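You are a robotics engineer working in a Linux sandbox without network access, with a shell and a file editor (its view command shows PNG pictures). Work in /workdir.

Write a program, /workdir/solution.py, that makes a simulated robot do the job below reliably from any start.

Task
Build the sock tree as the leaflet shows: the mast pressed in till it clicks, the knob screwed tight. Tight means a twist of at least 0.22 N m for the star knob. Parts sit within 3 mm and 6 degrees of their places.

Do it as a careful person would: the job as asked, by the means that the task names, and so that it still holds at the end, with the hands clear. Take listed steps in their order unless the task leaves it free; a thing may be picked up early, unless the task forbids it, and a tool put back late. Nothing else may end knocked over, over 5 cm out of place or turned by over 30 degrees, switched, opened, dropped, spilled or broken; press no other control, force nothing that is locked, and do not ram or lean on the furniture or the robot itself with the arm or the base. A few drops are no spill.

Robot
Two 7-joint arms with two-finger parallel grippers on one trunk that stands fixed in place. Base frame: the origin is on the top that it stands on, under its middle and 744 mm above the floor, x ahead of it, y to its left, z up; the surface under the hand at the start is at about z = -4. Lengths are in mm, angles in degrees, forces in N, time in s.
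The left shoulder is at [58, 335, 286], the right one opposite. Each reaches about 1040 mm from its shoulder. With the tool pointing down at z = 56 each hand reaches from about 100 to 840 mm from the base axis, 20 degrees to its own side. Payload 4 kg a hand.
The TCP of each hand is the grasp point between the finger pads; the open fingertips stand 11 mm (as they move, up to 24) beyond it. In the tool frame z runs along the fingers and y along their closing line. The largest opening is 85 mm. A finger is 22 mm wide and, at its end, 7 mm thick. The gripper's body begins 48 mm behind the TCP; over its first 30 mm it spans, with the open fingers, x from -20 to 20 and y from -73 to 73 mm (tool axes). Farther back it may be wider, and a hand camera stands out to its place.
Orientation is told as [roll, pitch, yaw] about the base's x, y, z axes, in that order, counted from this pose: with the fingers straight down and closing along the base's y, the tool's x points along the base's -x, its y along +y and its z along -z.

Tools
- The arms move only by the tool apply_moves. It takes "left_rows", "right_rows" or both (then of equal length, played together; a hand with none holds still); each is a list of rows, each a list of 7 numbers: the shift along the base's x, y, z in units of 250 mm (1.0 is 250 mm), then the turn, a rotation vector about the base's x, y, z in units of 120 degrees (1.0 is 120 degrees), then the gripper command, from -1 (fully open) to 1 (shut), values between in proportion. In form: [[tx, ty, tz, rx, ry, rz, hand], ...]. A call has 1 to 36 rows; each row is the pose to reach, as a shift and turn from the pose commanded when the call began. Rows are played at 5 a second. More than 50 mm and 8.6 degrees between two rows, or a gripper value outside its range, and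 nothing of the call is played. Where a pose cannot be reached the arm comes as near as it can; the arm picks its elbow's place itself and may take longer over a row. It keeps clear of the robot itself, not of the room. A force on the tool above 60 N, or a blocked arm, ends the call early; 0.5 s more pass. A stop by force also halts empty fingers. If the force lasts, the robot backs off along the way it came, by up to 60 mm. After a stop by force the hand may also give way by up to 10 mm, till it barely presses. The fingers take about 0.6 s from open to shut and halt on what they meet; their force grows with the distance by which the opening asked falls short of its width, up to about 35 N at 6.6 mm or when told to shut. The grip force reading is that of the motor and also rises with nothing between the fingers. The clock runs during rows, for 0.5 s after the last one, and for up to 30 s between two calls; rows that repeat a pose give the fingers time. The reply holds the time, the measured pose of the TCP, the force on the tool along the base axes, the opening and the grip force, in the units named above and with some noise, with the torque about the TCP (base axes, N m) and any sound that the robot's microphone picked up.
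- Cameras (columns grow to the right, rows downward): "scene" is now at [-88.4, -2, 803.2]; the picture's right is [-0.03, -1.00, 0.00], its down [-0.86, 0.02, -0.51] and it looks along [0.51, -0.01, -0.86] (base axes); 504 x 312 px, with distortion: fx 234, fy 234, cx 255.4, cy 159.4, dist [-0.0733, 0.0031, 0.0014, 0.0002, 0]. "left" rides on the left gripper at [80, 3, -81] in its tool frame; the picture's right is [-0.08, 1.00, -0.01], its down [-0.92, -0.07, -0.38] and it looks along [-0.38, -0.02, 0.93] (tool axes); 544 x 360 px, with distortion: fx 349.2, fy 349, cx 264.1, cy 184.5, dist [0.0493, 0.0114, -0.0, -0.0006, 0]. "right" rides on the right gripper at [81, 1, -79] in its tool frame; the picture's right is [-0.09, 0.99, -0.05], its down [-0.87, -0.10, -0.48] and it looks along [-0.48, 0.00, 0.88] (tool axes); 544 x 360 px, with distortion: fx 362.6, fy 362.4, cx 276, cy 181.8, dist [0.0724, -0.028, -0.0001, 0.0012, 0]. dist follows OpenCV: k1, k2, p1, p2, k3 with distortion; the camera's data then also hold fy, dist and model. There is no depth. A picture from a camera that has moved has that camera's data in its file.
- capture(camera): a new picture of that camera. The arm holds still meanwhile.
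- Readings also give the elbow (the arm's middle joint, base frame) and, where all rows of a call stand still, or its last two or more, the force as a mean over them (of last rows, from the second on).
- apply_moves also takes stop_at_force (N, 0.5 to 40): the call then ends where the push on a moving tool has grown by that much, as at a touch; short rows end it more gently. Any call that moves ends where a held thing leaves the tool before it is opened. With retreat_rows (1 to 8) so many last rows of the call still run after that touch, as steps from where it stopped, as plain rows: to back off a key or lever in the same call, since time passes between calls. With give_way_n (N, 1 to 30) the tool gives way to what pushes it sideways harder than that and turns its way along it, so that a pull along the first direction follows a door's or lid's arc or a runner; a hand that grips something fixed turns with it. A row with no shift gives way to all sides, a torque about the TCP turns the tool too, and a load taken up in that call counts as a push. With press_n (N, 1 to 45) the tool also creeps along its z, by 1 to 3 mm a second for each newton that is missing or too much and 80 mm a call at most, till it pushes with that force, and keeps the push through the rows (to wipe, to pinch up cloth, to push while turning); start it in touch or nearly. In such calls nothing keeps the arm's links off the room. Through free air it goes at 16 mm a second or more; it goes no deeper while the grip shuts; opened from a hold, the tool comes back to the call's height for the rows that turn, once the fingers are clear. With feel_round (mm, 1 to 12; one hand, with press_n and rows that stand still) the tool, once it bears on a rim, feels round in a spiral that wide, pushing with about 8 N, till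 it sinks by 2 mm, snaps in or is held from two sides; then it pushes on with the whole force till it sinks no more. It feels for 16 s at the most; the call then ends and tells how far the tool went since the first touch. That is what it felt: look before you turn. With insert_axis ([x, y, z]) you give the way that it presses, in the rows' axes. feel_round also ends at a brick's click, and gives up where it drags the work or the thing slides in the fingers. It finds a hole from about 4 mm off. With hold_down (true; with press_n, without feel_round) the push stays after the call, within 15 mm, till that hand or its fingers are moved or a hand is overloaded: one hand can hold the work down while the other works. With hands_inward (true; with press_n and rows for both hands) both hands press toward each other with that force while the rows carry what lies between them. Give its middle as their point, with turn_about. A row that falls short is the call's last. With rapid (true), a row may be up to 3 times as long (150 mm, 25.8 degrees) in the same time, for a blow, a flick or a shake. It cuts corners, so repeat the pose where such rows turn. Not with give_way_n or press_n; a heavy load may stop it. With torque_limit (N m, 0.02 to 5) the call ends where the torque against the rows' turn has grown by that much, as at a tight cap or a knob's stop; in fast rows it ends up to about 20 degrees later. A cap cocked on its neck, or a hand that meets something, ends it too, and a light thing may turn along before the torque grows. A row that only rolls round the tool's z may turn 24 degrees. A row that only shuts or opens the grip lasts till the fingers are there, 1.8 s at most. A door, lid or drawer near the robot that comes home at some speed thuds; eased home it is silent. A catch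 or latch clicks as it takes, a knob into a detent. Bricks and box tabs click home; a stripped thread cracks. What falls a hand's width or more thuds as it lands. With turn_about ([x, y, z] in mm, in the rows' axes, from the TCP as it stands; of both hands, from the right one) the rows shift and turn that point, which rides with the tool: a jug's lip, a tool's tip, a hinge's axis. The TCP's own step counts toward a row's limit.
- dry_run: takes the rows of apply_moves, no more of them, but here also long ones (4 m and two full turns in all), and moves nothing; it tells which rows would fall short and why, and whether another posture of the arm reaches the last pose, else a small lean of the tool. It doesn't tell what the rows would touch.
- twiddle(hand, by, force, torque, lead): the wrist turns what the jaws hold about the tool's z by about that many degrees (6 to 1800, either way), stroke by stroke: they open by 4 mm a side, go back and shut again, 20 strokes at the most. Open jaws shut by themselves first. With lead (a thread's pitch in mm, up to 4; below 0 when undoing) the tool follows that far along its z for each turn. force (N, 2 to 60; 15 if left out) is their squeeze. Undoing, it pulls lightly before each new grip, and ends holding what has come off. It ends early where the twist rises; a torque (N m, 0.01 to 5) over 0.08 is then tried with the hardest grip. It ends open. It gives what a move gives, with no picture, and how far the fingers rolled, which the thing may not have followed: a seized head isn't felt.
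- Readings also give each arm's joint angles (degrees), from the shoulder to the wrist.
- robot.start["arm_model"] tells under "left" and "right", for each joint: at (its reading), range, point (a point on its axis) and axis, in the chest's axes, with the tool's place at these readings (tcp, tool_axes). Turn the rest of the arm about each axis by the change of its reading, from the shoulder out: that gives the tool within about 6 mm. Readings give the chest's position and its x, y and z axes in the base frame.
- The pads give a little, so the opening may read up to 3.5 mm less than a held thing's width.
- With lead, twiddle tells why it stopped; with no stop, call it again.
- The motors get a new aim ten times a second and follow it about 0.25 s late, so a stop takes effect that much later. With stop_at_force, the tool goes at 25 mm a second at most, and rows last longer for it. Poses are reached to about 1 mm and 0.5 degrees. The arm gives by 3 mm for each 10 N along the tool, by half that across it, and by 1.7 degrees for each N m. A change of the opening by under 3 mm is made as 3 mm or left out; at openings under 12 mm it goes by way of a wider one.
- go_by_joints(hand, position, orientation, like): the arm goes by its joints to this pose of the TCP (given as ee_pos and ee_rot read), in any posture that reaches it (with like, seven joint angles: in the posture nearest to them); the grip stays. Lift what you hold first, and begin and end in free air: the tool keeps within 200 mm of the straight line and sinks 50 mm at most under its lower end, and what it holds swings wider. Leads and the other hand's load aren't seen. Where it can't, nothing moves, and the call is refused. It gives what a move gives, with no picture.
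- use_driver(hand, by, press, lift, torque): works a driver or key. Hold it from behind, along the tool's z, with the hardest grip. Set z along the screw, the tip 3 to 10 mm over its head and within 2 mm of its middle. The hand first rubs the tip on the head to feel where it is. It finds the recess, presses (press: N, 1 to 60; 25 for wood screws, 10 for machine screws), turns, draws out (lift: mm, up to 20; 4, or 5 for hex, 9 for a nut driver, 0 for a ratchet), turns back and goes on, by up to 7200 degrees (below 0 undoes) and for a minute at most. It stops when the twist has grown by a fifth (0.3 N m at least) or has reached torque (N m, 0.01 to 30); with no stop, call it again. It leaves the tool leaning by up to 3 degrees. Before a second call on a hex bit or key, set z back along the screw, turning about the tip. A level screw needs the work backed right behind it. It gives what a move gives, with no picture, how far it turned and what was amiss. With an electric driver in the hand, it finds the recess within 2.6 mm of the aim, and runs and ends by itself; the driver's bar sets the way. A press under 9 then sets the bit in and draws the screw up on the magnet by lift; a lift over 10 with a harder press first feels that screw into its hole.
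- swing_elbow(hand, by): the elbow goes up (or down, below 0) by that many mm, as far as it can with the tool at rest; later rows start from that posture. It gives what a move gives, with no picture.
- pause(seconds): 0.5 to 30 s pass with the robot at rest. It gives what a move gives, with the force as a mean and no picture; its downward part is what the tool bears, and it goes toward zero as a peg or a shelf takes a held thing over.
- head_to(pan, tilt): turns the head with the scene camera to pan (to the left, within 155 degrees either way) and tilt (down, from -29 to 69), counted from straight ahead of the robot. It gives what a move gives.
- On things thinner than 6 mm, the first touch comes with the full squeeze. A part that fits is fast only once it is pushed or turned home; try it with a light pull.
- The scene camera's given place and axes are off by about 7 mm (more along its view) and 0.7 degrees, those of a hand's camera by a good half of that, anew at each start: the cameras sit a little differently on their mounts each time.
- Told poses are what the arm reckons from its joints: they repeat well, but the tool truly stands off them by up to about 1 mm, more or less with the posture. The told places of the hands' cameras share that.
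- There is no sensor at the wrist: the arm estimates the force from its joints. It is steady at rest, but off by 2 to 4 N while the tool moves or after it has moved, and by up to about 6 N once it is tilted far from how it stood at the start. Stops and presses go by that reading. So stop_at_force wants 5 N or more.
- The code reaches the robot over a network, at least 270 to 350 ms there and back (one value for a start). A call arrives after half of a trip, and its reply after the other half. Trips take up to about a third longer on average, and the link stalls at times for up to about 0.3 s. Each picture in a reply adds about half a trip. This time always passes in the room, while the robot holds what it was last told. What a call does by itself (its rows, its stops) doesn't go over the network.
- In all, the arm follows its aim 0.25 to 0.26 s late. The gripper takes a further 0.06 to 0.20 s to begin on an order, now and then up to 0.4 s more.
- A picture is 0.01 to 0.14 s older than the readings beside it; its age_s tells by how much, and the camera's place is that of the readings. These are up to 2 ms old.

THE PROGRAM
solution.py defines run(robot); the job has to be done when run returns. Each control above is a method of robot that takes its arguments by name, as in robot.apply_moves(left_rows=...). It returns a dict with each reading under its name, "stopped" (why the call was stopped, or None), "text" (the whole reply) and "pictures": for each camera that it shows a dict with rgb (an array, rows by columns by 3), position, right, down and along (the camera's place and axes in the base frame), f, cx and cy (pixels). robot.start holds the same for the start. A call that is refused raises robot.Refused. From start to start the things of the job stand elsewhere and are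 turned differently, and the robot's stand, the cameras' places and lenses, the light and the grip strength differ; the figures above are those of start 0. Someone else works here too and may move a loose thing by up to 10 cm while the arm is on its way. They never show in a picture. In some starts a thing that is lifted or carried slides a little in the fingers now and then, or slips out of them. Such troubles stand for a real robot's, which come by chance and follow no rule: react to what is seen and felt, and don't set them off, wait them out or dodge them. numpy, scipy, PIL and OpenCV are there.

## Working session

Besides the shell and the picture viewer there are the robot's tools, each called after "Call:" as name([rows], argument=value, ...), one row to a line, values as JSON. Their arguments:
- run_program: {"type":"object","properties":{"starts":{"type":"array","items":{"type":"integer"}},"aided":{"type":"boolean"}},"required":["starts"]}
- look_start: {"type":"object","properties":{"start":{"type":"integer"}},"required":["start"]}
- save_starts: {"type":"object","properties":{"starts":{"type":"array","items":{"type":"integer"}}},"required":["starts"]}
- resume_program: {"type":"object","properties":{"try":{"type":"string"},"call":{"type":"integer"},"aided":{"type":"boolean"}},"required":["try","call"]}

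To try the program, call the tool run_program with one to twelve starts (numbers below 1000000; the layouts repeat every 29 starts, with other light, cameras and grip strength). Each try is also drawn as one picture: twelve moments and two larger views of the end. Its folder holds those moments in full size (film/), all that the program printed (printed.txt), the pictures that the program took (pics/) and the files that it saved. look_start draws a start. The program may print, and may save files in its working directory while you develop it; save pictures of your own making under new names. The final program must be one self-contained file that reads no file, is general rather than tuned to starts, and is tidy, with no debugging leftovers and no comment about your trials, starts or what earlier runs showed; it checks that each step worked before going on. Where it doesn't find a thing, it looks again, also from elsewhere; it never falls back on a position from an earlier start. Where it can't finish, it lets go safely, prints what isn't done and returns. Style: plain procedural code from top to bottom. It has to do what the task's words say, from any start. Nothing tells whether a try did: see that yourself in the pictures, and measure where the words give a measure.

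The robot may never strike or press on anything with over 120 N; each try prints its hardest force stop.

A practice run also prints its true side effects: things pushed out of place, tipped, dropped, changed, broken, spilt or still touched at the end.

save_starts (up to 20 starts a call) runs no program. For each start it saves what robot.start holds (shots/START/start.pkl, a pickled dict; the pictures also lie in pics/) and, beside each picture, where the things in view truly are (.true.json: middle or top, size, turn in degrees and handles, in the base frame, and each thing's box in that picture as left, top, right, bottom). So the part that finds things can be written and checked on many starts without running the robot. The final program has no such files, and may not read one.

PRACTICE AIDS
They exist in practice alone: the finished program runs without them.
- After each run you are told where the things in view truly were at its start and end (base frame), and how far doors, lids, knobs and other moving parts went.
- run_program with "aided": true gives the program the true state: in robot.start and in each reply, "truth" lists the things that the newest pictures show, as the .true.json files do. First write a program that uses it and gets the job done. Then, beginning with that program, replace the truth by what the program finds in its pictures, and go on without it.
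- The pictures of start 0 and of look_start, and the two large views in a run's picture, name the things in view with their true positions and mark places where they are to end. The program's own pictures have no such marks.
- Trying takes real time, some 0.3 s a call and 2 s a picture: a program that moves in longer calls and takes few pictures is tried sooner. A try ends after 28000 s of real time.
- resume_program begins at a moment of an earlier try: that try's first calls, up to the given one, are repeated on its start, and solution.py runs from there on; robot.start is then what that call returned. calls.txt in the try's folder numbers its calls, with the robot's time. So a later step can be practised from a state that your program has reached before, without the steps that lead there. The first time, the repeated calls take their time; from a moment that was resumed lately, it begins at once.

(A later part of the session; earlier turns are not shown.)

```bash
cd /workdir && cat src/a_base.py src/d_move.py
```

```text
"""Builds the sock tree: mast into the foot, then hub, four drying arms, clamp disc and star knob.

Lengths are in mm and angles in degrees. A pose is a 4 x 4 matrix. A box is a 4 x 4 matrix too:
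its columns are its three half edges and its middle.
"""
import functools
import itertools

import cv2
import numpy as np
from scipy.spatial.transform import Rotation

HANDS = ("left", "right")
OTHER = {"left": "right", "right": "left"}
SIDE = {"left": 1, "right": -1}
X, Y, Z = np.eye(3)
DOWN = np.diag([-1.0, 1.0, -1.0, 1.0])      # the tool with its fingers straight down
WIDE = 85.0                                 # the largest opening

RIG = {}        # the robot, its arm model and its newest readings
LENS = {}       # hand: its camera's data
TOLD = {}       # hand: the pose of its camera in the tool frame, as the robot tells it
MOUNT = {}      # hand: that pose as measured
JAWS = {}       # hand: the opening last asked for
TRAIL = {}      # hand: the stations of its last way through free air
HELD = {}       # hand: the name of the part that it holds, its width and its seat (its pose in the tool frame)
SITE = {}       # the kit's scale, the height of board and table, and what stands fixed
PLACE = {}      # part: its pose as last seen
BUILT = []      # the parts that are in the tree
MISSED = []     # the tool poses at which a pick has failed
HEARD = []      # the sounds that the microphone has picked up


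class Trouble(Exception):
    """A step did not work."""


def need(condition, complaint):
    if not condition:
        raise Trouble(complaint)


# ---------------------------------------------------------------- geometry

def norm(v):
    return np.linalg.norm(v, axis=-1)


def unit(v):
    v = np.asarray(v, float)
    return v / np.maximum(norm(v), 1e-9)[..., None]


def dot(a, b):
    return (a * b).sum(-1)


def across(v, axis):
    """What is left of v without its part along a unit axis."""
    return v - dot(v, axis)[..., None] * axis


def angle(a, b):
    return np.degrees(np.arccos(np.clip(dot(unit(a), unit(b)), -1, 1)))


def heading(degrees):
    return np.array([np.cos(np.radians(degrees)), np.sin(np.radians(degrees)), 0.0])


def pose(at=(0, 0, 0), turn=(0, 0, 0)):
    """A pose from a place and a rotation vector."""
    result = np.eye(4)
    result[:3, :3] = cv2.Rodrigues(np.radians(np.asarray(turn, float)))[0]
    result[:3, 3] = at
    return result


def frame(at, z, x):
    """A pose with the given z axis and an x axis as near to the given one as can be."""
    result = pose(at)
    z = unit(z)
    x = unit(across(np.asarray(x, float), z))
    result[:3, :3] = np.array([x, np.cross(z, x), z]).T
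    return result


def inv(a):
    return np.linalg.inv(a)


def shifted(a, by):
    return pose(by) @ a


def carry(a, points):
    return np.asarray(points, float) @ a[:3, :3].T + a[:3, 3]


def turn_between(a, b):
    """The rotation vector, in the base's axes, that takes pose a to pose b."""
    return Rotation.from_matrix(b[:3, :3] @ a[:3, :3].T).as_rotvec(degrees=True)


def box(x, y, z):
    """The box that spans these three ranges."""
    ranges = np.array([x, y, z], float)
    result = np.diag([*np.abs(ranges[:, 1] - ranges[:, 0]) / 2, 1])
    result[:3, 3] = ranges.mean(1)
    return result


def beam(a, b, half_x, half_y, x=X):
    """The box round the line from a to b."""
    along = np.subtract(b, a)
    return frame(a, along, x) @ box((-half_x, half_x), (-half_y, half_y), (0, norm(along)))


def gaps(movers, others, most=40.0):
    """For each set of boxes in movers, its least distance from the other boxes (below 0: overlap)."""
    a = movers.reshape(-1, 4, 4)
    spread_a, spread_b = np.abs(a[:, :3, :3]).sum(2), np.abs(others[:, :3, :3]).sum(2)
    apart = np.abs(a[:, None, :3, 3] - others[None, :, :3, 3]) - spread_a[:, None] - spread_b[None]
    i, j = np.nonzero(apart.max(2) < most)
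    halves = np.concatenate([a[i, :3, :3], others[j, :3, :3]], 2)
    faces = unit(halves.transpose(0, 2, 1))
    skew = np.cross(faces[:, :3, None], faces[:, None, 3:]).reshape(-1, 9, 3)
    axes = np.concatenate([faces, unit(skew + 1e-7)], 1)
    between = np.abs(dot(axes, (a[i, :3, 3] - others[j, :3, 3])[:, None]))
    result = np.full(len(a), most)
    np.minimum.at(result, i, (between - np.abs(axes @ halves).sum(2)).max(1))
    return result.reshape(movers.shape[:-2]).min(-1)


# ---------------------------------------------------------------- the robot's own shape and reach

TRUNK = [box((-52, 52), (-52, 52), (0, 25)), box((-60, 47), (-30, 30), (0, 135)), box((-120, 5), (-45, 45), (0, 900)),
         box((5, 115), (275, 385), (0, 200)), box((5, 115), (-385, -275), (0, 200))]


def fingertip(opening):
    """How far the fingertips stand beyond the TCP."""
    return np.sqrt(57.0 ** 2 - (opening / 2 - 6) ** 2) - 32.8


def finger_boxes(opening):
    tip, inner, boxes = fingertip(opening), opening / 2, []
    for s in (1, -1):
        boxes += [box((-11, 11), (s * inner, s * (inner + 7)), (tip - 38, tip)),
                  box((-9, 9), (s * (inner + 7), s * (inner + 13)), (tip - 38, tip - 6)),
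                  box((-18, 18), (s * (inner + 1), s * (inner + 32)), (tip - 58, tip - 37)),
                  beam((0, s * (inner + 25), tip - 46), (0, s * (60 + inner / 6), -72 - inner / 2), 20, 8)]
    return np.array(boxes)


@functools.lru_cache(1000)
def hand_boxes(opening):
    """Fingers, palm, body, camera, wrist collar and wrist, in the tool frame."""
    return np.array([*finger_boxes(opening),
                     box((-20, 20), (-42, 42), (-85, -47)), box((-58, 40), (-42, 42), (-145, -80)),
                     box((60, 102), (-22, 22), (-122, -76)), box((0, 80), (-48, 48), (-172, -144)),
                     box((-42, 42), (-42, 42), (-260, -145)), box((-55, 55), (-55, 55), (-355, -260))])


def joint_frames(hand, joints):
    """The tool's pose, and each joint's axis and point, at these joint angles."""
    model = RIG["arm_model"][hand]
    chain = pose(RIG["chest position"])
    axes, points = np.zeros((7, 3)), np.zeros((7, 3))
    for i, (axis, point, by) in enumerate(zip(model["axis"], model["point"], joints - model["at"])):
        axes[i], points[i] = chain[:3, :3] @ axis, carry(chain, point)
        step = pose(turn=np.multiply(axis, by))
        step[:3, 3] = point - step[:3, :3] @ point
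        chain = chain @ step
    tool = pose(model["tcp"])
    tool[:3, :3] = np.transpose(model["tool_axes"])
    return chain @ tool, axes, points


def link_boxes(axes, points):
    return [beam(points[1], points[3], 62, 52, axes[3]), beam(points[3], points[5], 55, 45, axes[3])]


def shoulder(hand):
    return np.array([60.0, 330.0 * SIDE[hand], 286.0])


def elbow_up(hand, tools):
    """Where elbow and wrist are, from the shoulder, at these tool poses with the elbow up."""
    span = tools[..., :3, 3] - 310 * tools[..., :3, 2] - shoulder(hand)
    lead = np.minimum((421 ** 2 - 314 ** 2 + norm(span) ** 2) / (2 * norm(span)), 420)[..., None]
    return lead * unit(span) + np.sqrt(421 ** 2 - lead ** 2) * unit(across(Z, unit(span))), span


def strain(hand, tools):
    """How awkward tool poses are with the elbow up: 0 is easy, 100 or more is out of reach."""
    z, x = tools[..., :3, 2], tools[..., :3, 0]
    upper, span = elbow_up(hand, tools)
    far, fore = norm(span), unit(span - upper)
    bend = angle(fore, z)
    twist = angle(across(z, fore), -across(upper, fore))
    roll = angle(x, across(fore, z))
    shares = np.array([(far - 670) / 57, (320 - far) / 60, (bend - 98) / 15, (45 - bend) / 23,
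                       (twist - 80) / 45, (roll - 130) / 36, (170 - dot(upper, unit(span * (1, 1, 0)))) / 120])
    return (np.clip(shares, 0, 1) ** 2).sum(0) + 100.0 * (shares.max(0) > 1)


def follow(hand, path, joints):
    """Follows a path with the least joint motion, as the arm does.

    Gives the last joint angles and the links' boxes on the way, or None where the arm cannot follow.
    """
    low, high = np.transpose(RIG["arm_model"][hand]["range"])
    low, high = np.minimum(low + 3, joints - 0.5), np.maximum(high - 3, joints + 0.5)
    tool, axes, points = joint_frames(hand, joints)
    links = []
    for goal in path:
        before = joints
        for _ in range(2):
            turn = cv2.Rodrigues(goal[:3, :3] @ tool[:3, :3].T)[0].ravel()
            miss = np.concatenate([goal[:3, 3] - tool[:3, 3], 200 * turn])
            slope = np.vstack([np.cross(axes, tool[:3, 3] - points).T, 200 * axes.T])
            joints = joints + np.degrees(slope.T @ np.linalg.solve(slope @ slope.T + 9 * np.eye(6), miss))
            tool, axes, points = joint_frames(hand, joints)
        if (norm(goal[:3, 3] - tool[:3, 3]) > 2 or np.abs(joints - before).max() > 30
                or (joints < low).any() or (joints > high).any()):
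            return None
        links.append(link_boxes(axes, points))
    return joints, np.array(links)


# ---------------------------------------------------------------- moving

def call(control, **arguments):
    try:
        reply = getattr(RIG["robot"], control)(**arguments)
    except RIG["robot"].Refused as refusal:
        raise Trouble(f"the robot refused a move ({refusal})")
    RIG.update(reply)
    HEARD.append(str(reply.get("heard")))
    return reply


def tool_pose(hand):
    result = pose(RIG[hand + "_ee_pos"])
    result[:3, :3] = Rotation.from_euler("xyz", RIG[hand + "_ee_rot"], degrees=True).as_matrix()
    return result @ DOWN


def joints_of(hand):
    return np.array(RIG[hand + "_joint angles"], float)


def opening_of(hand):
    return float(np.clip(RIG[hand + "_opening"], 0, WIDE))


def row(hand, shift=(0, 0, 0), turn=(0, 0, 0)):
    return [*map(float, np.divide(shift, 250)), *map(float, np.divide(turn, 120)), 1 - 2 * JAWS[hand] / WIDE]


def play(hand, rows, **options):
    return call("apply_moves", **{hand + "_rows": rows}, **options)


def set_jaws(hand, opening):
    JAWS[hand] = float(np.clip(opening, 0, WIDE))
    play(hand, [row(hand)])


def lean_and_yaw(tool):
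    """A tool pose as six numbers: its place, its lean from straight down and its yaw."""
    lean = unit(np.cross(-Z, tool[:3, 2])) * angle(-Z, tool[:3, 2])
    level = pose(turn=-lean) @ tool @ DOWN
    return np.array([*tool[:3, 3], *lean[:2], np.degrees(np.arctan2(level[1, 0], level[0, 0]))])


def tool_from(six):
    return pose(six[:3], (six[3], six[4], 0)) @ pose(turn=Z * six[5]) @ DOWN


def through(stations, step):
    """The tool poses, one for each row, on straight legs between stations of six numbers each."""
    path = []
    for a, b in zip(stations, stations[1:]):
        samples = [tool_from(a + (b - a) * share) for share in (0, 0.01, 0.5, 0.51, 0.99, 1)]
        turn = 100 * max(norm(turn_between(samples[k], samples[k + 1])) for k in (0, 2, 4))
        count = int(np.ceil(max(norm(b[:3] - a[:3]) / step, turn / 8.2)))
        path += [tool_from(a + (b - a) * k / count) for k in range(1, count + 1)]
    return path or [tool_from(stations[-1])]


def line(start, goal, step):
    a, b = lean_and_yaw(start), lean_and_yaw(goal)
    b[5] = a[5] + (b[5] - a[5] + 180) % 360 - 180
    return through([a, b], step)


def drive(hand, path, **options):
    """Plays a path; tells whether it ran to its end."""
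    start = tool_pose(hand)
    for first in range(0, len(path), 36):
        part = path[first:first + 36]
        rows = [row(hand, goal[:3, 3] - start[:3, 3], turn_between(start, goal)) for goal in part]
        if play(hand, rows, **options)["stopped"]:
            return False
        start = part[-1]
    return True


def slide(hand, goal, step=25.0, **options):
    """A short straight move that comes to rest."""
    return drive(hand, line(tool_pose(hand), goal, step) + [goal], **options)


def load_boxes(hand):
    """The hand and what it holds, in the tool frame."""
    boxes = hand_boxes(opening_of(hand))
    if hand in HELD:
        boxes = np.concatenate([boxes, HELD[hand]["seat"] @ shape(HELD[hand]["name"])["boxes"]])
    return boxes


def room_boxes(without=()):
    """What stands fixed and the parts that no hand holds."""
    held = [hold["name"] for hold in HELD.values()]
    parts = [at @ shape(name)["boxes"] for name, at in PLACE.items() if name not in (*without, *held)]
    return np.concatenate([*SITE["fixed"].values(), *parts])


def arm_boxes(hand):
    return np.concatenate([tool_pose(hand) @ load_boxes(hand), link_boxes(*joint_frames(hand, joints_of(hand))[1:])])


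def obstacles(hand):
    return np.concatenate([room_boxes(), arm_boxes(OTHER[hand])])


def within_reach(hand, six):
    """The station drawn toward the shoulder, or off it, at the same height till the wrist gets there."""
    span = carry(tool_from(six), -310 * Z) - shoulder(hand)
    level = norm(span[:2])
    nearest = np.interp(span[2], (150, 300, 400), (300, 390, 410))
    wanted = np.clip(level, nearest, np.sqrt(max(705 ** 2 - span[2] ** 2, nearest ** 2)))
    return six + np.r_[span[:2] * (wanted / level - 1), np.zeros(4)]


def ways(hand, start, goal):
    """Lists of stations from start to goal, the low and direct ones first."""
    a, b = lean_and_yaw(start), lean_and_yaw(goal)
    short = (b[5] - a[5] + 180) % 360 - 180
    top = max(a[2], b[2])
    heights = [top] + [height for height in (110, 170, 240, 310, 380) if height > top + 20]
    ends = [np.r_[b[:5], a[5] + turn] for turn in (short, short - np.copysign(360, short))]

    def raised(height, *stations):
        return [within_reach(hand, np.r_[six[:2], height, six[3:]]) for six in stations]

    def drawn_back(six):
        back = carry(tool_from(six), -Z * random.uniform(30, 180))
        return within_reach(hand, np.r_[back, six[3:]] + random.normal(0, (30, 30, 0, 6, 6, 10)))

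    for b in ends:
        yield [a, b]
        for height in heights:
            yield [a, *raised(height, a, b), b]
    came = TRAIL.get(hand, [a])[::-1]
    came = [six + np.r_[np.zeros(5), 360 * np.round((a[5] - came[0][5]) / 360)] for six in came]
    for count, b in itertools.product(range(2, len(came) + 1), ends):
        yield [a, *came[1:count], *raised(max(came[count - 1][2], b[2]), b), b]
    random = np.random.default_rng(0)
    for trial in range(80):
        b, height = ends[trial % 2], random.choice(heights)
        middle = (a + b) / 2 * [1, 1, 0, 0.3, 0.3, 1] + random.normal(0, (100, 100, 0, 10, 10, 30))
        if trial % 4 < 2:
            yield [a, *raised(height, a, middle, b), b]
        else:
            yield [a, drawn_back(a), *raised(height, middle), drawn_back(b), b]


def route(hand, goal, onward=None):
    """The stations of a clear way to the goal, from which the arm can go straight on to a further pose, or None."""
    start, load, others = tool_pose(hand), load_boxes(hand), obstacles(hand)
    first, last = gaps(np.array([start @ load, goal @ load]), others)
    tail = [] if onward is None else line(goal, onward, 30)
    for stations in ways(hand, start, goal) if last >= 2 else ():
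        fine = np.array(through(stations, 15))
        needed = np.minimum(first + 0.15 * norm(fine[:, :3, 3] - start[:3, 3]),
                            last + 0.15 * norm(fine[:, :3, 3] - goal[:3, 3]))
        if (gaps(fine[:, None] @ load, others, 20.0) < np.minimum(needed - 0.2 * np.abs(needed) - 1.5, 16)).any():
            continue
        followed = follow(hand, through(stations, 40) + tail, joints_of(hand))
        if followed and gaps(followed[1][:, 1:], others).min() > min(8, gaps(followed[1][:1, 1:], others)[0] - 3):
            return stations
    return None


def go_along(hand, stations):
    """Goes along a route; tells whether the hand came to its end."""
    TRAIL[hand], goal = stations, tool_from(stations[-1])
    drive(hand, through(stations, 32 if hand in HELD else 45) + [goal])
    here = tool_pose(hand)
    return norm(here[:3, 3] - goal[:3, 3]) < 5 and norm(turn_between(here, goal)) < 3


def lift_elbow(hand):
    """Brings the elbow up again when it has drifted to one side; tells whether it did."""
    span = unit(carry(tool_pose(hand), -310 * Z) - shoulder(hand))
    if angle(across(RIG[hand + "_elbow"] - shoulder(hand), span), across(Z, span)) < 20:
        return False
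    try:
        call("swing_elbow", hand=hand, by=200)
    except Trouble:
        return False
    return True


def travel(hand, goal, onward=None):
    """Goes to the goal through free air, by way of an easy pose if need be; tells whether it got there."""
    if gaps((goal @ load_boxes(hand))[None], obstacles(hand))[0] < 2:
        return False
    stations = route(hand, goal, onward)
    if stations is None and lift_elbow(hand):
        stations = route(hand, goal, onward)
    for out, turn in itertools.product((200, 400), (0, 40, -40)) if stations is None else ():
        easy = tool_from([500, out * SIDE[hand], 340, 0, 0, lean_and_yaw(goal)[5] + turn])
        if norm(easy - tool_pose(hand)).max() < 10:
            break
        detour = route(hand, easy) if strain(hand, easy) < 1 else None
        if detour and go_along(hand, detour):
            lift_elbow(hand)
            stations = route(hand, goal, onward)
            break
    return stations is not None and go_along(hand, stations)


def park(hand):
    """Takes an empty hand up and out to its own side."""
    goals = [tool_from([x, y * SIDE[hand], z, 0, 0, 170 * SIDE[hand]])
             for z in (330, 380) for x, y in ((470, 480), (500, 380), (360, 620))]
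    goals = [goal for goal in goals if gaps((goal @ hand_boxes(WIDE))[None], room_boxes())[0] > 20]
    if all(norm(tool_pose(hand)[:3, 3] - goal[:3, 3]) > 10 for goal in goals) and any(travel(hand, goal) for goal in goals):
        lift_elbow(hand)
```

```bash
cd /workdir && cat src/e_find.py src/f_look.py
```

```text
# ---------------------------------------------------------------- finding things in pictures

LEAST_RATING = {"mast": 0.4, "hub": 0.4, "arm": 0.28, "disc": 0.38, "knob": 0.3}


def edge_map(views, height, cell):
    """The pictures' edges laid onto a level plane: its grid, and each edge's strength and doubled direction."""
    seen = np.concatenate([at_height(view, square(0.5, x=0.5, y=0.5) * view["rgb"].shape[1::-1], height) for view in views])
    low, high = np.maximum(seen.min(0)[:2], (-150, -800)), np.minimum(seen.max(0)[:2], (1100, 800))
    x, y = np.meshgrid(*(np.arange(a, max(b, a + 100), cell) for a, b in zip(low, high)))
    grid = np.stack([x, y, np.full_like(x, height)], -1)
    total, count = np.zeros(x.shape, complex), np.zeros(x.shape)
    for view in views:
        pixels = project(view, grid)
        flat = np.log(sample(cv2.GaussianBlur(view["image"], (0, 0), 0.7), pixels) + 0.15)
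        flat = 2 * flat - 1.4 * flat.mean(-1, keepdims=True)
        slope = cv2.Sobel(flat, -1, 1, 0) / 8 + 1j * cv2.Sobel(flat, -1, 0, 1) / 8
        doubled = (slope ** 2).sum(-1)
        total += in_picture(view, pixels) * doubled / (np.abs(doubled) + 0.04 ** 2)
        count += in_picture(view, pixels)
    field = total / np.maximum(count, 1)
    return grid, np.dstack([field.real, field.imag]).astype(np.float32)


def outline_places(views, height, outline, yaws, cell, most):
    """The level poses at which an outline best lies on the pictures' edges."""
    grid, field = edge_map(views, height, cell)
    field = cv2.GaussianBlur(field, (0, 0), 0.8)
    corners = (outline[:, 0] + 1j * outline[:, 1]) / cell
    sides = [(a, b - a, int(abs(b - a)) + 1) for a, b in zip(corners, np.roll(corners, -1))]
    points = np.concatenate([a + side * (np.arange(count) + 0.5) / count for a, side, count in sides])
    normals = np.concatenate([np.full(count, 1j * side / abs(side)) for _, side, count in sides])
    half = int(np.abs(points).max()) + 2
    field = np.pad(field, ((half, half), (half, half), (0, 0)))
    scores = []
    for spin in np.exp(1j * np.radians(yaws)):
        spots, doubled = np.round(points * spin) + half * (1 + 1j), (normals * spin) ** 2
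        pattern = np.zeros((2 * half + 1, 2 * half + 1, 2), np.float32)
        np.add.at(pattern, (spots.imag.astype(int), spots.real.astype(int)), np.c_[doubled.real, doubled.imag])
        scores.append(cv2.matchTemplate(field, pattern, cv2.TM_CCORR) / len(points))
    best, yaw = np.max(scores, 0), np.array(yaws)[np.argmax(scores, 0)]
    peaks = (best == cv2.dilate(best, np.ones((11, 11)))) & (best > 0.12)
    return [pose(grid[peaks][k], Z * yaw[peaks][k]) for k in np.argsort(-best[peaks])[:most]]


def blobs(view, colour, height, least, most):
    """The middle pixels of the patches of a colour whose area, at that height, is within these bounds."""
    mask = (likeness(cv2.GaussianBlur(view["image"], (0, 0), 0.7), colour) > 0.35).astype(np.uint8)
    _, _, stats, middles = cv2.connectedComponentsWithStats(mask)
    depth = dot(at_height(view, middles[1:], height) - view["eye"][:3, 3], view["eye"][:3, 2])
    area = stats[1:, cv2.CC_STAT_AREA] * (depth / view["f"]) ** 2
    return middles[1:][(area > least) & (area < most) & (depth < 650)]


def guesses(name, view):
    """Lists of poses in which the part may lie, one list for each spot that looks like it."""
    scale, level = SITE["scale"], SITE["level"]
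    over, sideways = pose(turn=X * 180), pose(turn=X * 90)

    def lying(spot, turns):
        return [pose(spot, Z * yaw) @ tipped @ pose(-middle(name)) for tipped, yaws in turns for yaw in yaws]

    if name == "hub":
        spots = at_height(view, blobs(view, "teal", level + 15, 700, 7000), level + 12)
        return [lying(spot, [(pose(), range(0, 90, 18)), (sideways, range(0, 180, 20))]) for spot in spots]
    if name == "knob":
        spots = at_height(view, blobs(view, "red", level + 12, 300, 1800), level + 11)
        return [lying(spot, [(pose(), (0, 20, 40)), (over, (0, 20, 40)), (sideways, range(0, 360, 30))]) for spot in spots]
    if name == "disc":
        spots = outline_places([view], level + 4, ring(26.4 * scale), [0], 2.0, 4)
        return [lying(spot[:3, 3] + 4 * Z, [(pose(), [0]), (over, [0])]) for spot in spots]
    if name == "mast":
        spots = outline_places([view], level + 18, oblong(84, 11) * scale, range(0, 180, 3), 2.5, 4)
        return [[spot @ pose(turn=Y * turn) @ pose(-Z * (84 * scale + off)) for turn in (90, -90) for off in (-10, 0, 10, 20)]
                for spot in spots]
    found = []
    for pegs in itertools.permutations(blobs(view, "teal", level + 15, 6, 260)[:24], 2):
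        poses = []
        for roll, heights in ((90, (3, 3)), (-90, (3, 3)), (0, (39, 39)), (0, (26, 18)), (0, (14, 18))):
            inner, outer = (at_height(view, peg, level + height) for peg, height in zip(pegs, heights))
            if abs(norm(outer - inner) / (scale * (PEGS[1] - PEGS[0])) - 1) < 0.15:
                along = unit(outer - inner)
                poses.append(frame((inner + outer) / 2, across(Z, along), along) @ pose(turn=X * roll)
                             @ pose(-scale * np.array([np.mean(PEGS), 0, 18.5])))
        found += [poses] if poses else []
    return found


def on_board(points, margin):
    return (np.abs(carry(inv(SITE["board"]), points))[:, :2] + margin < (355, 153)).all()


def plausible(name, at):
    """From 0 to 1, whether a part could lie like this: near the board, not sunk into it and not high over it."""
    u, v, height = carry(inv(SITE["board"]) @ at, shape(name)["points"]).T
    ground = np.select([np.abs(v) > 175, (np.abs(u) > 335) | (np.abs(v) > 142)], [-45, -BOARD_THICK])
    sunk = np.max(ground - height)
    amiss = max(sunk - 3, height.min() - 25, 0)
    return (abs(u.mean()) < 620 and abs(v.mean()) < 380) / (1 + (amiss / 11) ** 2)


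def same_spot(name, a, b):
    """Whether two poses can only be two readings of one part."""
    pegs = np.outer(PEGS, X) + 18 * Z
    if kind(name) == "arm" and norm((carry(a, pegs)[:, None] - carry(b, pegs))[..., :2]).min(1).max() < 15:
        return True
    boxes = shape(name)["boxes"]
    return gaps((a @ boxes[:1])[None], b @ boxes[:1])[0] < -5


def showing(name, at, views, share=0.5):
    """The views that show most of a part, the nearest first."""
    points = carry(at, shape(name)["points"][::7])
    return sorted((view for view in views if in_sight(view, points).mean() > share),
                  key=lambda view: norm(view["eye"][:3, 3] - points.mean(0)))


def rated_fit(name, at, views):
    """Fits a loose part. Its rating drops where the pose is unlikely or a piece of it is out of sight."""
    form = shape(name)
    at, score = fit(form, at, views, (4, 3, 2, 2))
    seen = np.any([in_sight(view, carry(at, form["points"])) for view in views], 0)
    least = min(seen[form["piece"] == piece].mean() for piece in set(form["piece"]))
    return score * plausible(name, at) * (0.7 + 0.3 * least), at


def best_of(items):
    return max(items, key=lambda item: item[0], default=(0, None))


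def polish(name, at, views):
    """Fits a part anew from tilts all round its pose, as it may lie propped on an edge."""
    best = rated_fit(name, at, views)
    for _ in range(2):
        at = best[1]
        pivot = frame(centre(name, at), Z, at[:3, 2] + X / 99 if name == "mast" else at[:3, 0] + X / 99)
        pitch = 6 if kind(name) in SLIM else 13
        tilts = [pivot @ pose(turn=(a, b, 0)) @ inv(pivot) for a in (-13, 0, 13) for b in (-pitch, 0, pitch)]
        best = best_of([best] + [rated_fit(name, tilt @ at, views) for tilt in tilts])
    return best


def detect(name, views):
    """Where such a part lies in the views: (rating, pose), the best first."""
    form, found = shape(name), []
    for view in views:
        for poses in guesses(name, view):
            poses = [at for at in poses if plausible(name, at) > 0.15 and in_sight(view, centre(name, at)[None])[0]]
            tried = sorted((fit(form, at, [view], (6, 4, 2), (5, 5, 3, 3, 3, 8)) for at in poses), key=lambda t: -t[1])
            for at, first in tried[:3]:
                used = showing(name, at, views)[:4]
                if first > max(0.25, tried[0][1] - 0.1) and used:
                    ray = unit(centre(name, at) - view["eye"][:3, 3])
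                    at = max((shifted(at, ray * by) for by in (0, -5, 5, -10, 10, -16, 16)),
                             key=lambda at: support([match_edges(form, at, v, 2) for v in used]))
                    found.append(rated_fit(name, at, used))
    distinct = []
    for score, at in sorted(found, key=lambda item: -item[0]):
        if score > 0.2 and showing(name, at, views) and not any(same_spot(name, at, kept) for _, kept in distinct):
            distinct.append(polish(name, at, showing(name, at, views)[:4]))
    return sorted(distinct, key=lambda item: -item[0])


def rough_board(view):
    """The board in a picture of the head's camera, a grey oblong with wood all round: (rating, pose)."""
    rim, outward = (shape("board")[key][shape("board")["piece"] == 0] for key in ("points", "faces"))
    rated = []
    for at in outline_places([view], 0, oblong(355, 153), range(0, 180, 2), 10.0, 12):
        inside, outside = (np.log(sample(view["image"], project(view, carry(at, rim + outward * by))) + 0.05) for by in (-26, 22))
        warmer = (outside - inside) @ (1, 0, -1)
        rated.append((np.mean(warmer > 0.12), at))
    return best_of(rated)


def balance_colours(views):
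    """Sets each camera's gains so that the board comes out as (1, 1, 1)."""
    points = carry(SITE["board"], list(itertools.product(range(-320, 321, 10), range(-120, 121, 10), [0])))
    for camera in {view["camera"] for view in views}:
        greys = [sample(v["rgb"], project(v, points[in_sight(v, points)])) for v in views if v["camera"] == camera]
        SITE["gain"][camera] = 1 / np.median(np.concatenate(greys), 0)
    for view in views:
        develop(view)


def fit_board(views):
    """Fits the board with its rack and notes it as a fixed thing."""
    spread = (15, 15, 0.02, 0.01, 0.01, 3, 3, 3)
    starts = [SITE["board"] @ pose((0, 0, SITE["level"] - SITE["board"][2, 3]), Z * turn) for turn in (0, 180)]
    at, _ = max((fit(shape("board"), at, views, (20, 12, 6, 3, 2), spread, pivot=at) for at in starts), key=lambda t: t[1])
    SITE["board"] = frame(at[:3, 3], Z, at[:3, 0])
    SITE["fixed"]["board"] = at @ shape("board")["boxes"]


def fit_leaflet(views):
    """Finds the leaflet, which leans back beside the board, and notes it as a fixed thing. Gives its rating."""
    form = shape("leaflet")

    def rated(at, score):
        """A fit counts as far as it has paper inside its rim and wood outside, and more behind the foot."""
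        inside, outside = (carry(at, form["points"] + by * form["faces"]) for by in (-10, 10))
        borne = [in_sight(view, outside) * likeness(sample(view["image"], project(view, inside)), "white")
                 * likeness(sample(view["image"], project(view, outside)), "wood") for view in views]
        sides = carry(inv(SITE["board"]), [at[:3, 3], PLACE["foot"][:3, 3]])[:, 1]
        return score * np.max(borne, 0).mean() * (1 if sides.prod() > 0 else 0.6), at

    SITE["screens"], tried = np.zeros((0, 4, 4)), []
    for turn, u, v in itertools.product((0, 180), range(-160, 161, 40), (195, 225, 260)):
        stand = SITE["board"] @ pose(turn=Z * turn) @ pose((u, v, -BOARD_THICK))
        tried.append(rated(*fit(form, stand @ pose(turn=X * 62), views, (20, 12, 5), (40, 40, 0.1, 0.1, 0.02, 8), stand)))
    tried.sort(key=lambda item: -item[0])
    score, at = best_of(rated(*fit(form, at, views, (10, 6, 3, 2), (9, 9, 1, 0.3, 0.3, 3))) for _, at in tried[:6])
    SITE["screens"] = np.array([at @ box((-214, 214), (-2, 302), (-8, 2))])
    SITE["fixed"]["leaflet"] = [SITE["screens"][0], at @ box((-235, 235), (110, 325), (-20, 14)),
                                frame(at[:3, 3], Z, at[:3, 0]) @ box((-235, 235), (125, 215), (0, 240))]
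    return score


def rough_foot(views):
    """The foot's pose on the board and the fit's support. Notes a first idea of the kit's scale."""
    tried = []
    for scale in (0.92, 0.97, 1.02, 1.07):
        form = make_shape(KIT["foot"], scale, 3.0)
        spots = outline_places(views, SITE["level"] + 10, ring(74.4 * scale), [0], 3.0, 30)
        for spot in [spot for spot in spots if on_board(spot[None, :3, 3], 50)][:2]:
            for yaw in (0, 22, 45, 67):
                at, score = fit(form, spot @ pose(-10 * Z, Z * yaw), views, (8, 5, 3), (8, 8, 8, 0.01, 0.01, 15))
                tried.append((score, at, scale))
    score, at, SITE["scale"] = best_of(tried + [(0, None, 1.0)])
    return at, score


# ---------------------------------------------------------------- looking

PARTS = ("mast", "hub", *ARMS, "disc", "knob")
UNSEEN = 282    # the hands stay above this height while it is not known what stands on the table
SIGHTS = [-Z] + [unit(heading(side) * slope - Z) for slope in (0.27, 0.53, 0.84) for side in range(0, 360, 45)]


def view_from(hand, tool):
    """The view that a hand would have, without its picture."""
    return dict(LENS[hand], camera=hand, tool=tool, eye=tool @ MOUNT[hand], own=hands_in_view(hand, tool))


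def blocked(view, boxes):
    """The view, with more boxes counted among what hides things from it."""
    return dict(view, own=np.concatenate([view["own"], boxes]))


def aimed(hand, target, distance, sight, yaw):
    """The tool pose at which the hand's camera has the target a little above its picture's middle."""
    return frame(target - distance * sight, sight, heading(yaw)) @ pose(turn=X * -4) @ inv(MOUNT[hand])


def look(hands, points, distance, sights=SIGHTS):
    """Takes a picture of these points with whichever hand sees them best; None where neither can."""
    target = (points.min(0) + points.max(0)) / 2
    tree = tree_boxes()
    tree = tree[gaps(tree[:, None], np.array([pose(point) for point in points])) > 4] if BUILT else tree
    options = []
    for hand in hands:
        here, load, room = tool_pose(hand), load_boxes(hand), room_boxes()
        if OTHER[hand] in HELD:
            room = np.concatenate([room, *(pose(Z * by) @ arm_boxes(OTHER[hand]) for by in (-70, 0, 40))])
        tools = np.array([aimed(hand, target, distance, sight, yaw) for sight in sights for yaw in range(0, 360, 30)])
        costs = strain(hand, tools) + angle((tools @ MOUNT[hand])[:, :3, 2], -Z) / 40
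        costs += [norm(turn_between(here, tool)) / 200 + norm(tool[:3, 3] - here[:3, 3]) / 1000 for tool in tools]
        for k in np.nonzero((costs < 100) & (gaps(tools[:, None] @ load, room) > 12))[0]:
            hidden = 1 - in_sight(blocked(view_from(hand, tools[k]), tree), points).mean()
            options += [(costs[k] + 12 * hidden, hand, tools[k])] if hidden < 0.7 else []
    for _, hand, tool in sorted(options, key=lambda option: option[0])[:10]:
        if OTHER[hand] not in HELD:
            park(OTHER[hand])
        if travel(hand, tool):
            return snap(hand)
    return None


def look_twice(hands, points, distance, length=0 * Z):
    """Two pictures by one hand from well apart, measured across the length of a long part."""
    first = look(hands, points, distance)
    if first is None:
        return []
    sight = unit(points.mean(0) - first["eye"][:3, 3])
    others = [other for other in SIGHTS if angle(across(other, length), across(sight, length)) > 23]
    second = look([first["camera"]], points, distance, others) or look(hands, points, distance, others)
    return [first, second] if second else [first]


def tree_boxes():
    return np.concatenate([np.zeros((0, 4, 4)), *(PLACE[name] @ shape(name)["boxes"] for name in BUILT)])


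def loose(sort):
    """The parts of one kind that are neither in the tree nor in a hand."""
    held = [hold["name"] for hold in HELD.values()]
    return [name for name in PARTS if kind(name) == sort and name not in (*BUILT, *held)]


def update_places(sort, views):
    """Notes where the views show loose parts of one kind, and forgets those that are gone from their places."""
    found = [at for rating, at in detect(sort, views) if rating > LEAST_RATING[sort]]
    taken = [at for name, at in PLACE.items() if name in BUILT and kind(name) == sort]
    found = [at for at in found if not any(same_spot(sort, at, other) for other in taken)][:len(loose(sort))]
    for name in loose(sort):
        if name in PLACE:
            same = [k for k, at in enumerate(found) if same_spot(sort, at, PLACE[name])]
            if same:
                at = found.pop(same[0])
                PLACE[name] = at if len(showing(sort, at, views)) > 1 else PLACE[name]
            elif showing(sort, PLACE[name], views, 0.9) or (found and sort != "arm"):
                del PLACE[name]
    PLACE.update(zip([name for name in loose(sort) if name not in PLACE], found))


def patch(spot, half):
    return np.array([spot + (x, y, 0) for x in (-half, 0, half) for y in (-half, 0, half)])


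def search(sort, near=None):
    """Looks over the table, first round a given spot, till no loose part of this kind is missing."""
    spots = list(carry(SITE["board"], list(itertools.product(range(-480, 481, 160), (-190, -65, 65, 190), [0]))))
    near = SITE.pop("lost at", carry(SITE["board"], X * (240 if sort == "arm" else -240))) if near is None else near
    spots = [np.r_[near[:2], SITE["level"]]] + sorted(spots, key=lambda spot: norm(spot - near))
    for spot in spots:
        if all(name in PLACE for name in loose(sort)):
            return
        view = look(HANDS, patch(spot, 70), 360)
        if view:
            update_places(sort, [view])


def find_board():
    """Finds the board with the head's camera, turning the head where it must."""
    seen = []
    for pan, tilt in ((0, 57), (0, 45), (25, 52), (-25, 52), (0, 68)):
        call("head_to", pan=pan, tilt=tilt)
        seen.append(rough_board(snap("scene")))
        if seen[-1][0] > 0.82:
            break
    rating, board = best_of(seen)
    need(rating > 0.55, "the board is not to be seen")
    return board


def views_round_foot(hand):
    """Close views of the foot with the hand turned four different ways."""
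    target, views = carry(PLACE["foot"], 22 * Z), []
    away = np.degrees(np.arctan2(*(target - shoulder(hand))[1::-1]))
    park(OTHER[hand])
    for yaw, lean, side in ((70, 30, 70), (180, 30, 0), (290, 30, -70), (240, 5, 180)):
        for distance, share in ((240, 1), (270, 0.5), (330, 0)):
            tool = tool_from([0, 0, 0, *heading(away + side - 90)[:2] * lean * share, away + yaw])
            if travel(hand, shifted(tool, target - carry(tool @ MOUNT[hand] @ pose(turn=X * 4), distance * Z))):
                views.append(snap(hand))
                break
    return views


def keep_above(height):
    SITE["fixed"]["table"] = [box((-2000, 2000), (-2000, 2000), (-200, height))]


def survey():
    """Finds the board, the leaflet, the foot and the loose parts, and measures how the cameras sit."""
    for hand in HANDS:
        park(hand)
    keep_above(UNSEEN)
    SITE["board"] = find_board()
    SITE["fixed"]["beyond"] = [SITE["board"] @ box((660 * end, 2000 * end), (-1000, 1000), (0, 400)) for end in (1, -1)]
    wide = []
    for hand in HANDS:
        end = SIDE[hand] * (1 if SITE["board"][1, 0] > 0 else -1)
        for u, v in ((100, -90), (100, 90), (330, 90), (330, -90)):
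            points = patch(carry(SITE["board"], (u * end, v, 0)), 60)
            wide += filter(None, [look([hand], points, 440) or look(HANDS, points, 440)])
    need({view["camera"] for view in wide} == set(HANDS), "the hands' cameras cannot be brought over the board")
    balance_colours(wide)
    foot, score = rough_foot(wide)
    need(score > 0.2, "the foot is not to be seen")
    PLACE["foot"], SITE["level"] = foot, foot[2, 3]
    fit_board(wide)
    fit_leaflet(wide)
    keep_above(SITE["level"] + 55)
    close = [view for hand in reversed(HANDS) for view in views_round_foot(hand)]
    foot, score = calibrate(close + wide, foot)
    need(score > 0.3, "the foot cannot be made out well")
    PLACE["foot"], SITE["level"] = foot, foot[2, 3]
    keep_above(SITE["level"] - BOARD_THICK)
    BUILT[:] = ["foot"]
    balance_colours(close + wide)
    fit_board(wide)
    fit_leaflet(wide)
    for sort in LEAST_RATING:
        update_places(sort, wide)
    for sort in LEAST_RATING:
        search(sort)
```

```bash
cd /workdir && cat dev_tail.py st.sh lg.sh show.py dv.py; ls runs | tail -12
```

```text
# ================= dev harness
import pickle as _pk, time as _tm, zlib as _zl, base64 as _b64, traceback as _tb
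np.set_printoptions(suppress=True,precision=1,linewidth=200)
_LOG=open('log.txt','w'); _N={'call':0,'view':0,'depth':0}
def log(*a):
    print(f"[{_N['call']} t{RIG.get('t',0):.0f}]"+' '*_N['depth'],*a,file=_LOG,flush=True)
def _f(a):
    if isinstance(a,np.ndarray) and a.shape==(4,4): return f"<{a[:3,3].round(1)} z{(a[:3,2]*100).round().astype(int)} x{(a[:3,0]*100).round().astype(int)}>"
    if isinstance(a,np.ndarray): return str(a) if a.size<8 else f'arr{a.shape}'
    if isinstance(a,dict): return f"view{a.get('n')}" if 'rgb' in a else '{..}'
    if isinstance(a,(list,tuple)): return '['+', '.join(map(_f,a))+']' if len(a)<7 else f'list{len(a)}'
    if isinstance(a,(float,np.floating)): return f'{a:.2f}'
    return str(a)
class _Robot:
    def __init__(s,r): s.r=r; s.start=r.start; s.Refused=r.Refused
    def __getattr__(s,n):
        def f(**k):
            _N['call']+=1
            try: r=getattr(s.r,n)(**k)
            except s.r.Refused as e: log('REFUSED',n,e); raise
            o={a:b for a,b in k.items() if 'rows' not in a}
            if n!='capture' and (o or r.get('stopped') or 'sound' in r.get('text','').lower()):
                hs=[h for h in HANDS if h+'_rows' in k or k.get('hand')==h]
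                extra={a:b for a,b in r.items() if a not in s.start and a!='truth' and 'allow a turn' not in a and 'stopped in' not in a and 'so far' not in a}
                log('>',n,o,'STOP:',r.get('stopped'),extra or '',*[(r[h+'_ee_pos'],'F',r[h+'_wrist_force'],'M',r[h+'_moment'],'w',r[h+'_opening']) for h in hs])
                if n=='twiddle' or 'feel_round' in k: log('  ',[l for l in r['text'].split('\n') if not l.startswith(('left_','right_','chest','head','t:'))])
            if 'truth' in r: _N['truth']=r['truth']
            return r
        return f
_snap=snap
def snap(camera):
    v=_snap(camera); _N['view']+=1; v['n']=_N['view']
    d={k:x for k,x in v.items() if k!='image'}; d['rgb']=cv2.imencode('.png',v['rgb'])[1]
    _pk.dump(dict(view=d,state=_state(),truth=_N.get('truth')),open(f"v{v['n']:03d}.pkl",'wb')); return v
def _state():
    return dict(LENS={h:dict(l,rgb=np.zeros(l['rgb'].shape[:2]+(0,))) for h,l in LENS.items()},TOLD=TOLD,MOUNT=MOUNT,JAWS=JAWS,HELD=HELD,SITE=SITE,PLACE=PLACE,BUILT=BUILT,HEARD=HEARD,TRAIL=TRAIL,
                RIG={k:v for k,v in RIG.items() if k not in('robot','pictures','truth','text')},_N={k:v for k,v in _N.items() if k in('call','view')})
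def checkpoint(tag):
    _pk.dump(_state(),open(f"state_{_N['call']}.pkl",'wb')); log('CHECKPOINT',tag,_N['call'])
def _wrap(name,mark=False):
    if name not in globals(): return
    fn=globals()[name]
    def g(*a,**k):
        if mark: checkpoint(name)
        pos=_LOG.tell(); head=name+'('+', '.join([_f(x) for x in a]+[f'{n}={_f(x)}' for n,x in k.items()])+')'
        if name not in _QUIET: log(head); _N['depth']+=1
        t0=_tm.process_time()
        try: r=fn(*a,**k)
        except Trouble as e:
            if not getattr(e,'seen',0): e.seen=1; log('TROUBLE',e); checkpoint('trouble')
            raise
        finally:
            if name not in _QUIET: _N['depth']-=1
        dt=_tm.process_time()-t0
        if name=='travel':
            if not r: log('TRAVEL FAILED',head,joints_of(a[0]),RIG['stopped']); checkpoint('travel')
        elif name in _QUIET: log(head,'->',_f(r),f'{dt:.0f}s' if dt>3 else '')
        elif r is not None: log('->',_f(r))
        return r
    globals()[name]=g
_QUIET='travel detect rough_foot fit_leaflet calibrate look see_held see_tree unmoved ends_borne astray'.split()
for _n in _QUIET+'search update_places locate grasp lower let_go look_on check_built'.split(): _wrap(_n)
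for _n in 'survey build hand_over put_down insert press_mast screw_knob check_tree'.split(): _wrap(_n,True)
def tr(n):
    return [(t['centre'],t['yaw'],t.get('tilt')) for t in _N.get('truth') or [] if n in t['name']]
_see_held=see_held
def see_held(hand,views):
    s0=HELD[hand]['seat']; r=_see_held(hand,views); s1=HELD[hand]['seat']; n=HELD[hand]['name']; c=centre(n,tool_pose(hand)@s1)
    log('   seat d',carry(s1,HELD[hand]['spot'])-carry(s0,HELD[hand]['spot']),turn_between(s0,s1),'c',c,min(tr(kind(n)),key=lambda t:norm(t[0]-c),default='')); return r
_see_tree=see_tree
def see_tree(names,near,*a):
    f0=PLACE['foot']; r=_see_tree(names,near,*a); log('   tree d',carry(PLACE['foot']@inv(f0),near)-near,turn_between(f0,PLACE['foot'])[2:]); return r
_fit=fit
def fit(*a,**k):
    r=_fit(*a,**k); _N['score']=r[1]; return r
_sip=seen_in_place
def seen_in_place(*a):
    r=_sip(*a); log('   inplace',a[0],_f(_N['score']),r is not None); return r
_pick=pick
def pick(name,options):
    log('options',len(options),[(_f(o[0]),o[1],_f(o[2]['spot']),_f(o[2]['fitting'])) for o in options[:3]]); checkpoint('pick'); return _pick(name,options)
_set_jaws=set_jaws
def set_jaws(hand,opening):
    _set_jaws(hand,opening)
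    if opening==0: log('shut',opening_of(hand),RIG[hand+'_grip_force'],RIG[hand+'_wrist_force'])
_run=globals().get('run')
def run(robot):
    robot=_Robot(robot); t0=_tm.time()
    if _RESUME:
        st=_pk.loads(_zl.decompress(_b64.b64decode(_RESUME)))
        for k,v in st.items(): (globals()[k].extend if k in('BUILT','HEARD') else globals()[k].update)(v)
        RIG['robot']=robot
        globals()['wake']=lambda r:None
        skip=[len(BUILT)+clicked()]; _p=persist
        def _persist(*a):
            skip[0]-=1
            if skip[0]<0: return _p(*a)
        globals()['persist']=_persist
    try: globals().get('experiment',_run)(robot)
    except Exception: log(_tb.format_exc()); checkpoint('crash'); print(_tb.format_exc()[-120:])
    checkpoint('end'); print(f"calls {_N['call']} views {_N['view']} cpu {_tm.process_time():.0f} t {RIG['t']}")
#!/bin/bash
# st.sh runprefix : digest of each run
for d in /workdir/runs/$1_*; do echo "== $(basename $d) $(tail -2 $d/printed.txt | tr '\n' ' ') travelfail $(grep -c 'TRAVEL FAILED' $d/log.txt) handover $(grep -c ' hand_over(' $d/log.txt) putdown $(grep -c ' put_down(' $d/log.txt) feel $(grep -c "'feel_round" $d/log.txt)"
grep "TROUBLE\|REFUSED\|Error" $d/log.txt | grep -v swing_elbow | cut -c1-170 | uniq -f2 | head -${2:-8}; grep -o "'heard': '[^']*'" $d/log.txt | tr '\n' ' '; grep -o "\['fingers rolled.*" $d/log.txt | sed "s/\['fingers rolled: //; s/', 'strokes: [0-9]*'//; s/, 'stopped: the twist at the wrist rose to the torque asked for'/T/" | tr '\n' ' '; echo; done
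#!/bin/bash
# lg.sh run from-pattern [width]
sed -n "/$2/,\$p" /workdir/runs/$1/log.txt | grep -v "CHECKP\|swing_elbow\| look(\|update_places\|^  File\|^    " | sed 's/; the commanded pose[^{(]*/ /; s/stopped in row/row/; s/the force on the tool changed by as much as was asked/touch/; s/np.float64//g' | cut -c1-${3:-230}
"""show.py run:view[+] ... ; + draws the state saved with the next view, - draws nothing"""
import sys
from dv import *
ims=[]; sc=1; cols=2
for a in sys.argv[1:]:
    if a[0]=='x': sc=int(a[1:]); continue
    if a[0]=='c': cols=int(a[1:]); continue
    if ':' in a: r,a=a.split(':')
    n=int(a.rstrip('+-')); v=vload(r,n)
    if a[-1]=='+': vload(r,n+1)
    im=draw(v,[] if a[-1]=='-' else items(v),sc); im=cv2.resize(im,(544*sc,360*sc)); cv2.putText(im,f"{r}:{a} {v['camera']}",(4,14),0,.5,(0,255,255),1); ims.append(im)
grid(ims,min(cols,len(ims)))
import pickle,cv2,numpy as np
def load(s): return pickle.load(open(f'/workdir/data/{s}.pkl','rb'))
def grid(ims,cols,out='tmp/a.png',sc=1):
    ims=[cv2.resize(i,None,fx=sc,fy=sc,interpolation=cv2.INTER_AREA) if sc!=1 else i for i in ims]
    while len(ims)%cols: ims.append(ims[0]*0)
    cv2.imwrite('/workdir/'+out,np.vstack([np.hstack(ims[i:i+cols]) for i in range(0,len(ims),cols)]))
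def bgr(c): return c['rgb'][:,:,::-1].copy()
STARTS=[0,1,2,4,7,8,11,13,14,16,17,19,20,22,24]
import glob,time
def source(parts='abcd'):
    s=''.join(open(f).read() for f in sorted(glob.glob('/workdir/src/*.py')) if f.split('/')[-1][0] in parts)
    return s
exec(compile(source('abcdefgh'),'solution','exec'))
def mkview(c):
    h=c['hand']; v=dict(c,camera=h,own=np.zeros((0,4,4)),eye=frame(c['position'],c['along'],c['right']))
    if h!='scene':
        v['tool']=v['eye']@inv(TOLD[h]); v['own']=v['tool']@finger_boxes(c['opening'])
    return develop(v)
def tru(D,n): return [t for t in D['start']['truth'] if n in t['name']]
def setup(s):
    D=load(s); RIG.update(D['start']); SITE.clear(); PLACE.clear(); SITE.update(gain={},scale=1.0,fixed={},screens=np.zeros((0,4,4)))
    for h in HANDS:
        M=[inv(c['tool'])@frame(c['position'],c['along'],c['right']) for c in D['foot']+D['close'] if c['hand']==h]
        c=D['start']['pictures'][h]; TOLD[h]=MOUNT[h]=inv(tool_pose(h))@frame(c['position'],c['along'],c['right']); D['M'+h]=M
    return D
def draw(v,items,sc=1,crop=None,blockers=()):
    im=bgr(v); im=cv2.convertScaleAbs(im,alpha=min(2,130/np.median(im))); im=cv2.resize(im,None,fx=sc,fy=sc,interpolation=cv2.INTER_CUBIC); allp=[]
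    for form,at in items:
        i,px,n,o=visible_edges(form,at,v); allp.append(px)
        for p,oo in zip(px,o):
            q=tuple(np.round(((p+.5)*sc-.5)*16).astype(int)); cv2.circle(im,q,12 if sc>1 else 4,(255,0,255) if oo else (0,200,0),-1,cv2.LINE_AA,4)
    if crop:
        p=np.concatenate(allp); c=(p.min(0)+p.max(0))/2*sc if len(p) else (0,0)
        im=cv2.getRectSubPix(im,crop,(float(int(c[0]))+.5,float(int(c[1]))+.5))
    return im
def calib(D):
    f=tru(D,'foot')[0]; F=pose([*f['centre'][:2],f['foot_top_z'][0]],Z*f['yaw']); SITE['scale']=f['size'][0]/150
    V=[mkview(c) for c in D['foot']+D['survey']]
    for h in HANDS:
        px=[]
        for v in V:
            if v['camera']==h:
                P=carry(F,np.c_[ring(100,60),np.zeros(60)]); px.append(sample(v['rgb'].astype(np.float32),project(v,P[in_sight(v,P)])))
        SITE['gain'][h]=1/np.median(np.concatenate(px),0)
    V=[develop(v) for v in V]
    F2,q=calibrate(V,F); V=[develop(v) for v in V]
    return F,F2,q,V
np.set_printoptions(suppress=True,precision=1,linewidth=200)
def site(s):
    D=setup(s); F,F2,q,V=calib(D); b=tru(D,'board')[0]; SITE['level']=F2[2,3]; PLACE['foot']=F2
    SITE['board']=pose([*b['centre'][:2],0],Z*b['yaw']); balance_colours(V); fit_board(V[-8:])
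    l=tru(D,'leaflet')[0]; L=pose([*l['centre'][:2],F2[2,3]-9],Z*l['yaw'])
    if L[:3,1]@(np.array(b['centre'])-l['centre'])>0: L=L@pose(turn=Z*180)
    L=L@pose((0,-96,0)); SITE['fixed']['leaflet']=np.array([L@pose(turn=X*62)@box((-214,214),(-2,302),(-8,2)),L@box((-180,180),(125,200),(0,230))])
    return D,V
def quick(s):
    st,V,n,C,S,M,P=pickle.load(open(f'/workdir/data/site{s}.pkl','rb'))
    RIG.update(st); SITE.clear(); SITE.update(S); SITE['screens']=SITE['fixed']['leaflet'][:1]; MOUNT.update(M); PLACE.clear(); PLACE.update(P)
    return dict(start=st),V[:n],V[n:],C
def restore(st):
    for k,v in st.items():
        if k=='_N': continue
        g=globals()[k]; g.clear(); (g.extend if k in('BUILT','HEARD') else g.update)(v)
    GRIPS.clear()
def rundir(r):
    return glob.glob(f'/workdir/runs/*{r}')[-1] if not r.startswith('runs') else '/workdir/'+r
def state(r,n): restore(pickle.load(open(f'{rundir(r)}/state_{n}.pkl','rb')))
def vload(r,n,keep=False):
    d=pickle.load(open(f'{rundir(r)}/v{n:03d}.pkl','rb'))
    if not keep: restore(d['state'])
    v=d['view']; v['rgb']=cv2.imdecode(v['rgb'],1); v['truth']=d['truth']; return develop(v)
def items(v):
    held=[h['name'] for h in HELD.values()]
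    return [(shape(n),at) for n,at in PLACE.items() if n not in held]+[(shape(h['name']),(v['tool'] if k==v['camera'] else tool_pose(k))@h['seat']) for k,h in HELD.items()]
def why(hand,goal,onward=None,most=14):
    start, load, others = tool_pose(hand), load_boxes(hand), obstacles(hand)
    first, last = gaps(np.array([start @ load, goal @ load]), others)
    print('from',lean_and_yaw(start),'to',lean_and_yaw(goal),'gaps',first,last,'strain',strain(hand,goal),joints_of(hand))
    tail = [] if onward is None else line(goal, onward, 30)
    for k,st in enumerate(ways(hand,start,goal)):
        if k>=most: break
        path=through(st,32); fine=np.array(through(st,15))
        needed = np.minimum(first + 0.15 * norm(fine[:, :3, 3] - start[:3, 3]), last + 0.15 * norm(fine[:, :3, 3] - goal[:3, 3]))
        g=gaps(fine[:, None] @ load, others, 20.0)-np.minimum(needed - 1.5, 18)
        j=joints_of(hand); msg='ok'; lg=99
        for i,p in enumerate(path+tail):
            f=follow(hand,[p],j)
            if not f: msg=f'stuck {i}/{len(path)}'; break
            j=f[0]; lg=min(lg,gaps(f[1][:,1:],others).min())
        print(k,f'z{st[1][2]:.0f} yaw{st[-1][5]-st[0][5]:.0f} gap {g.min():.0f}@{g.argmin()}/{len(g)} link {lg:.0f}',msg,j.round())
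def P(at,z,x): return frame(at,z,x)
020_start28
020_start36
020_start37
020_start42
021_start25
021_start29
021_start31
021_start33
021_start38
021_start44
021_start50
021_start65
```

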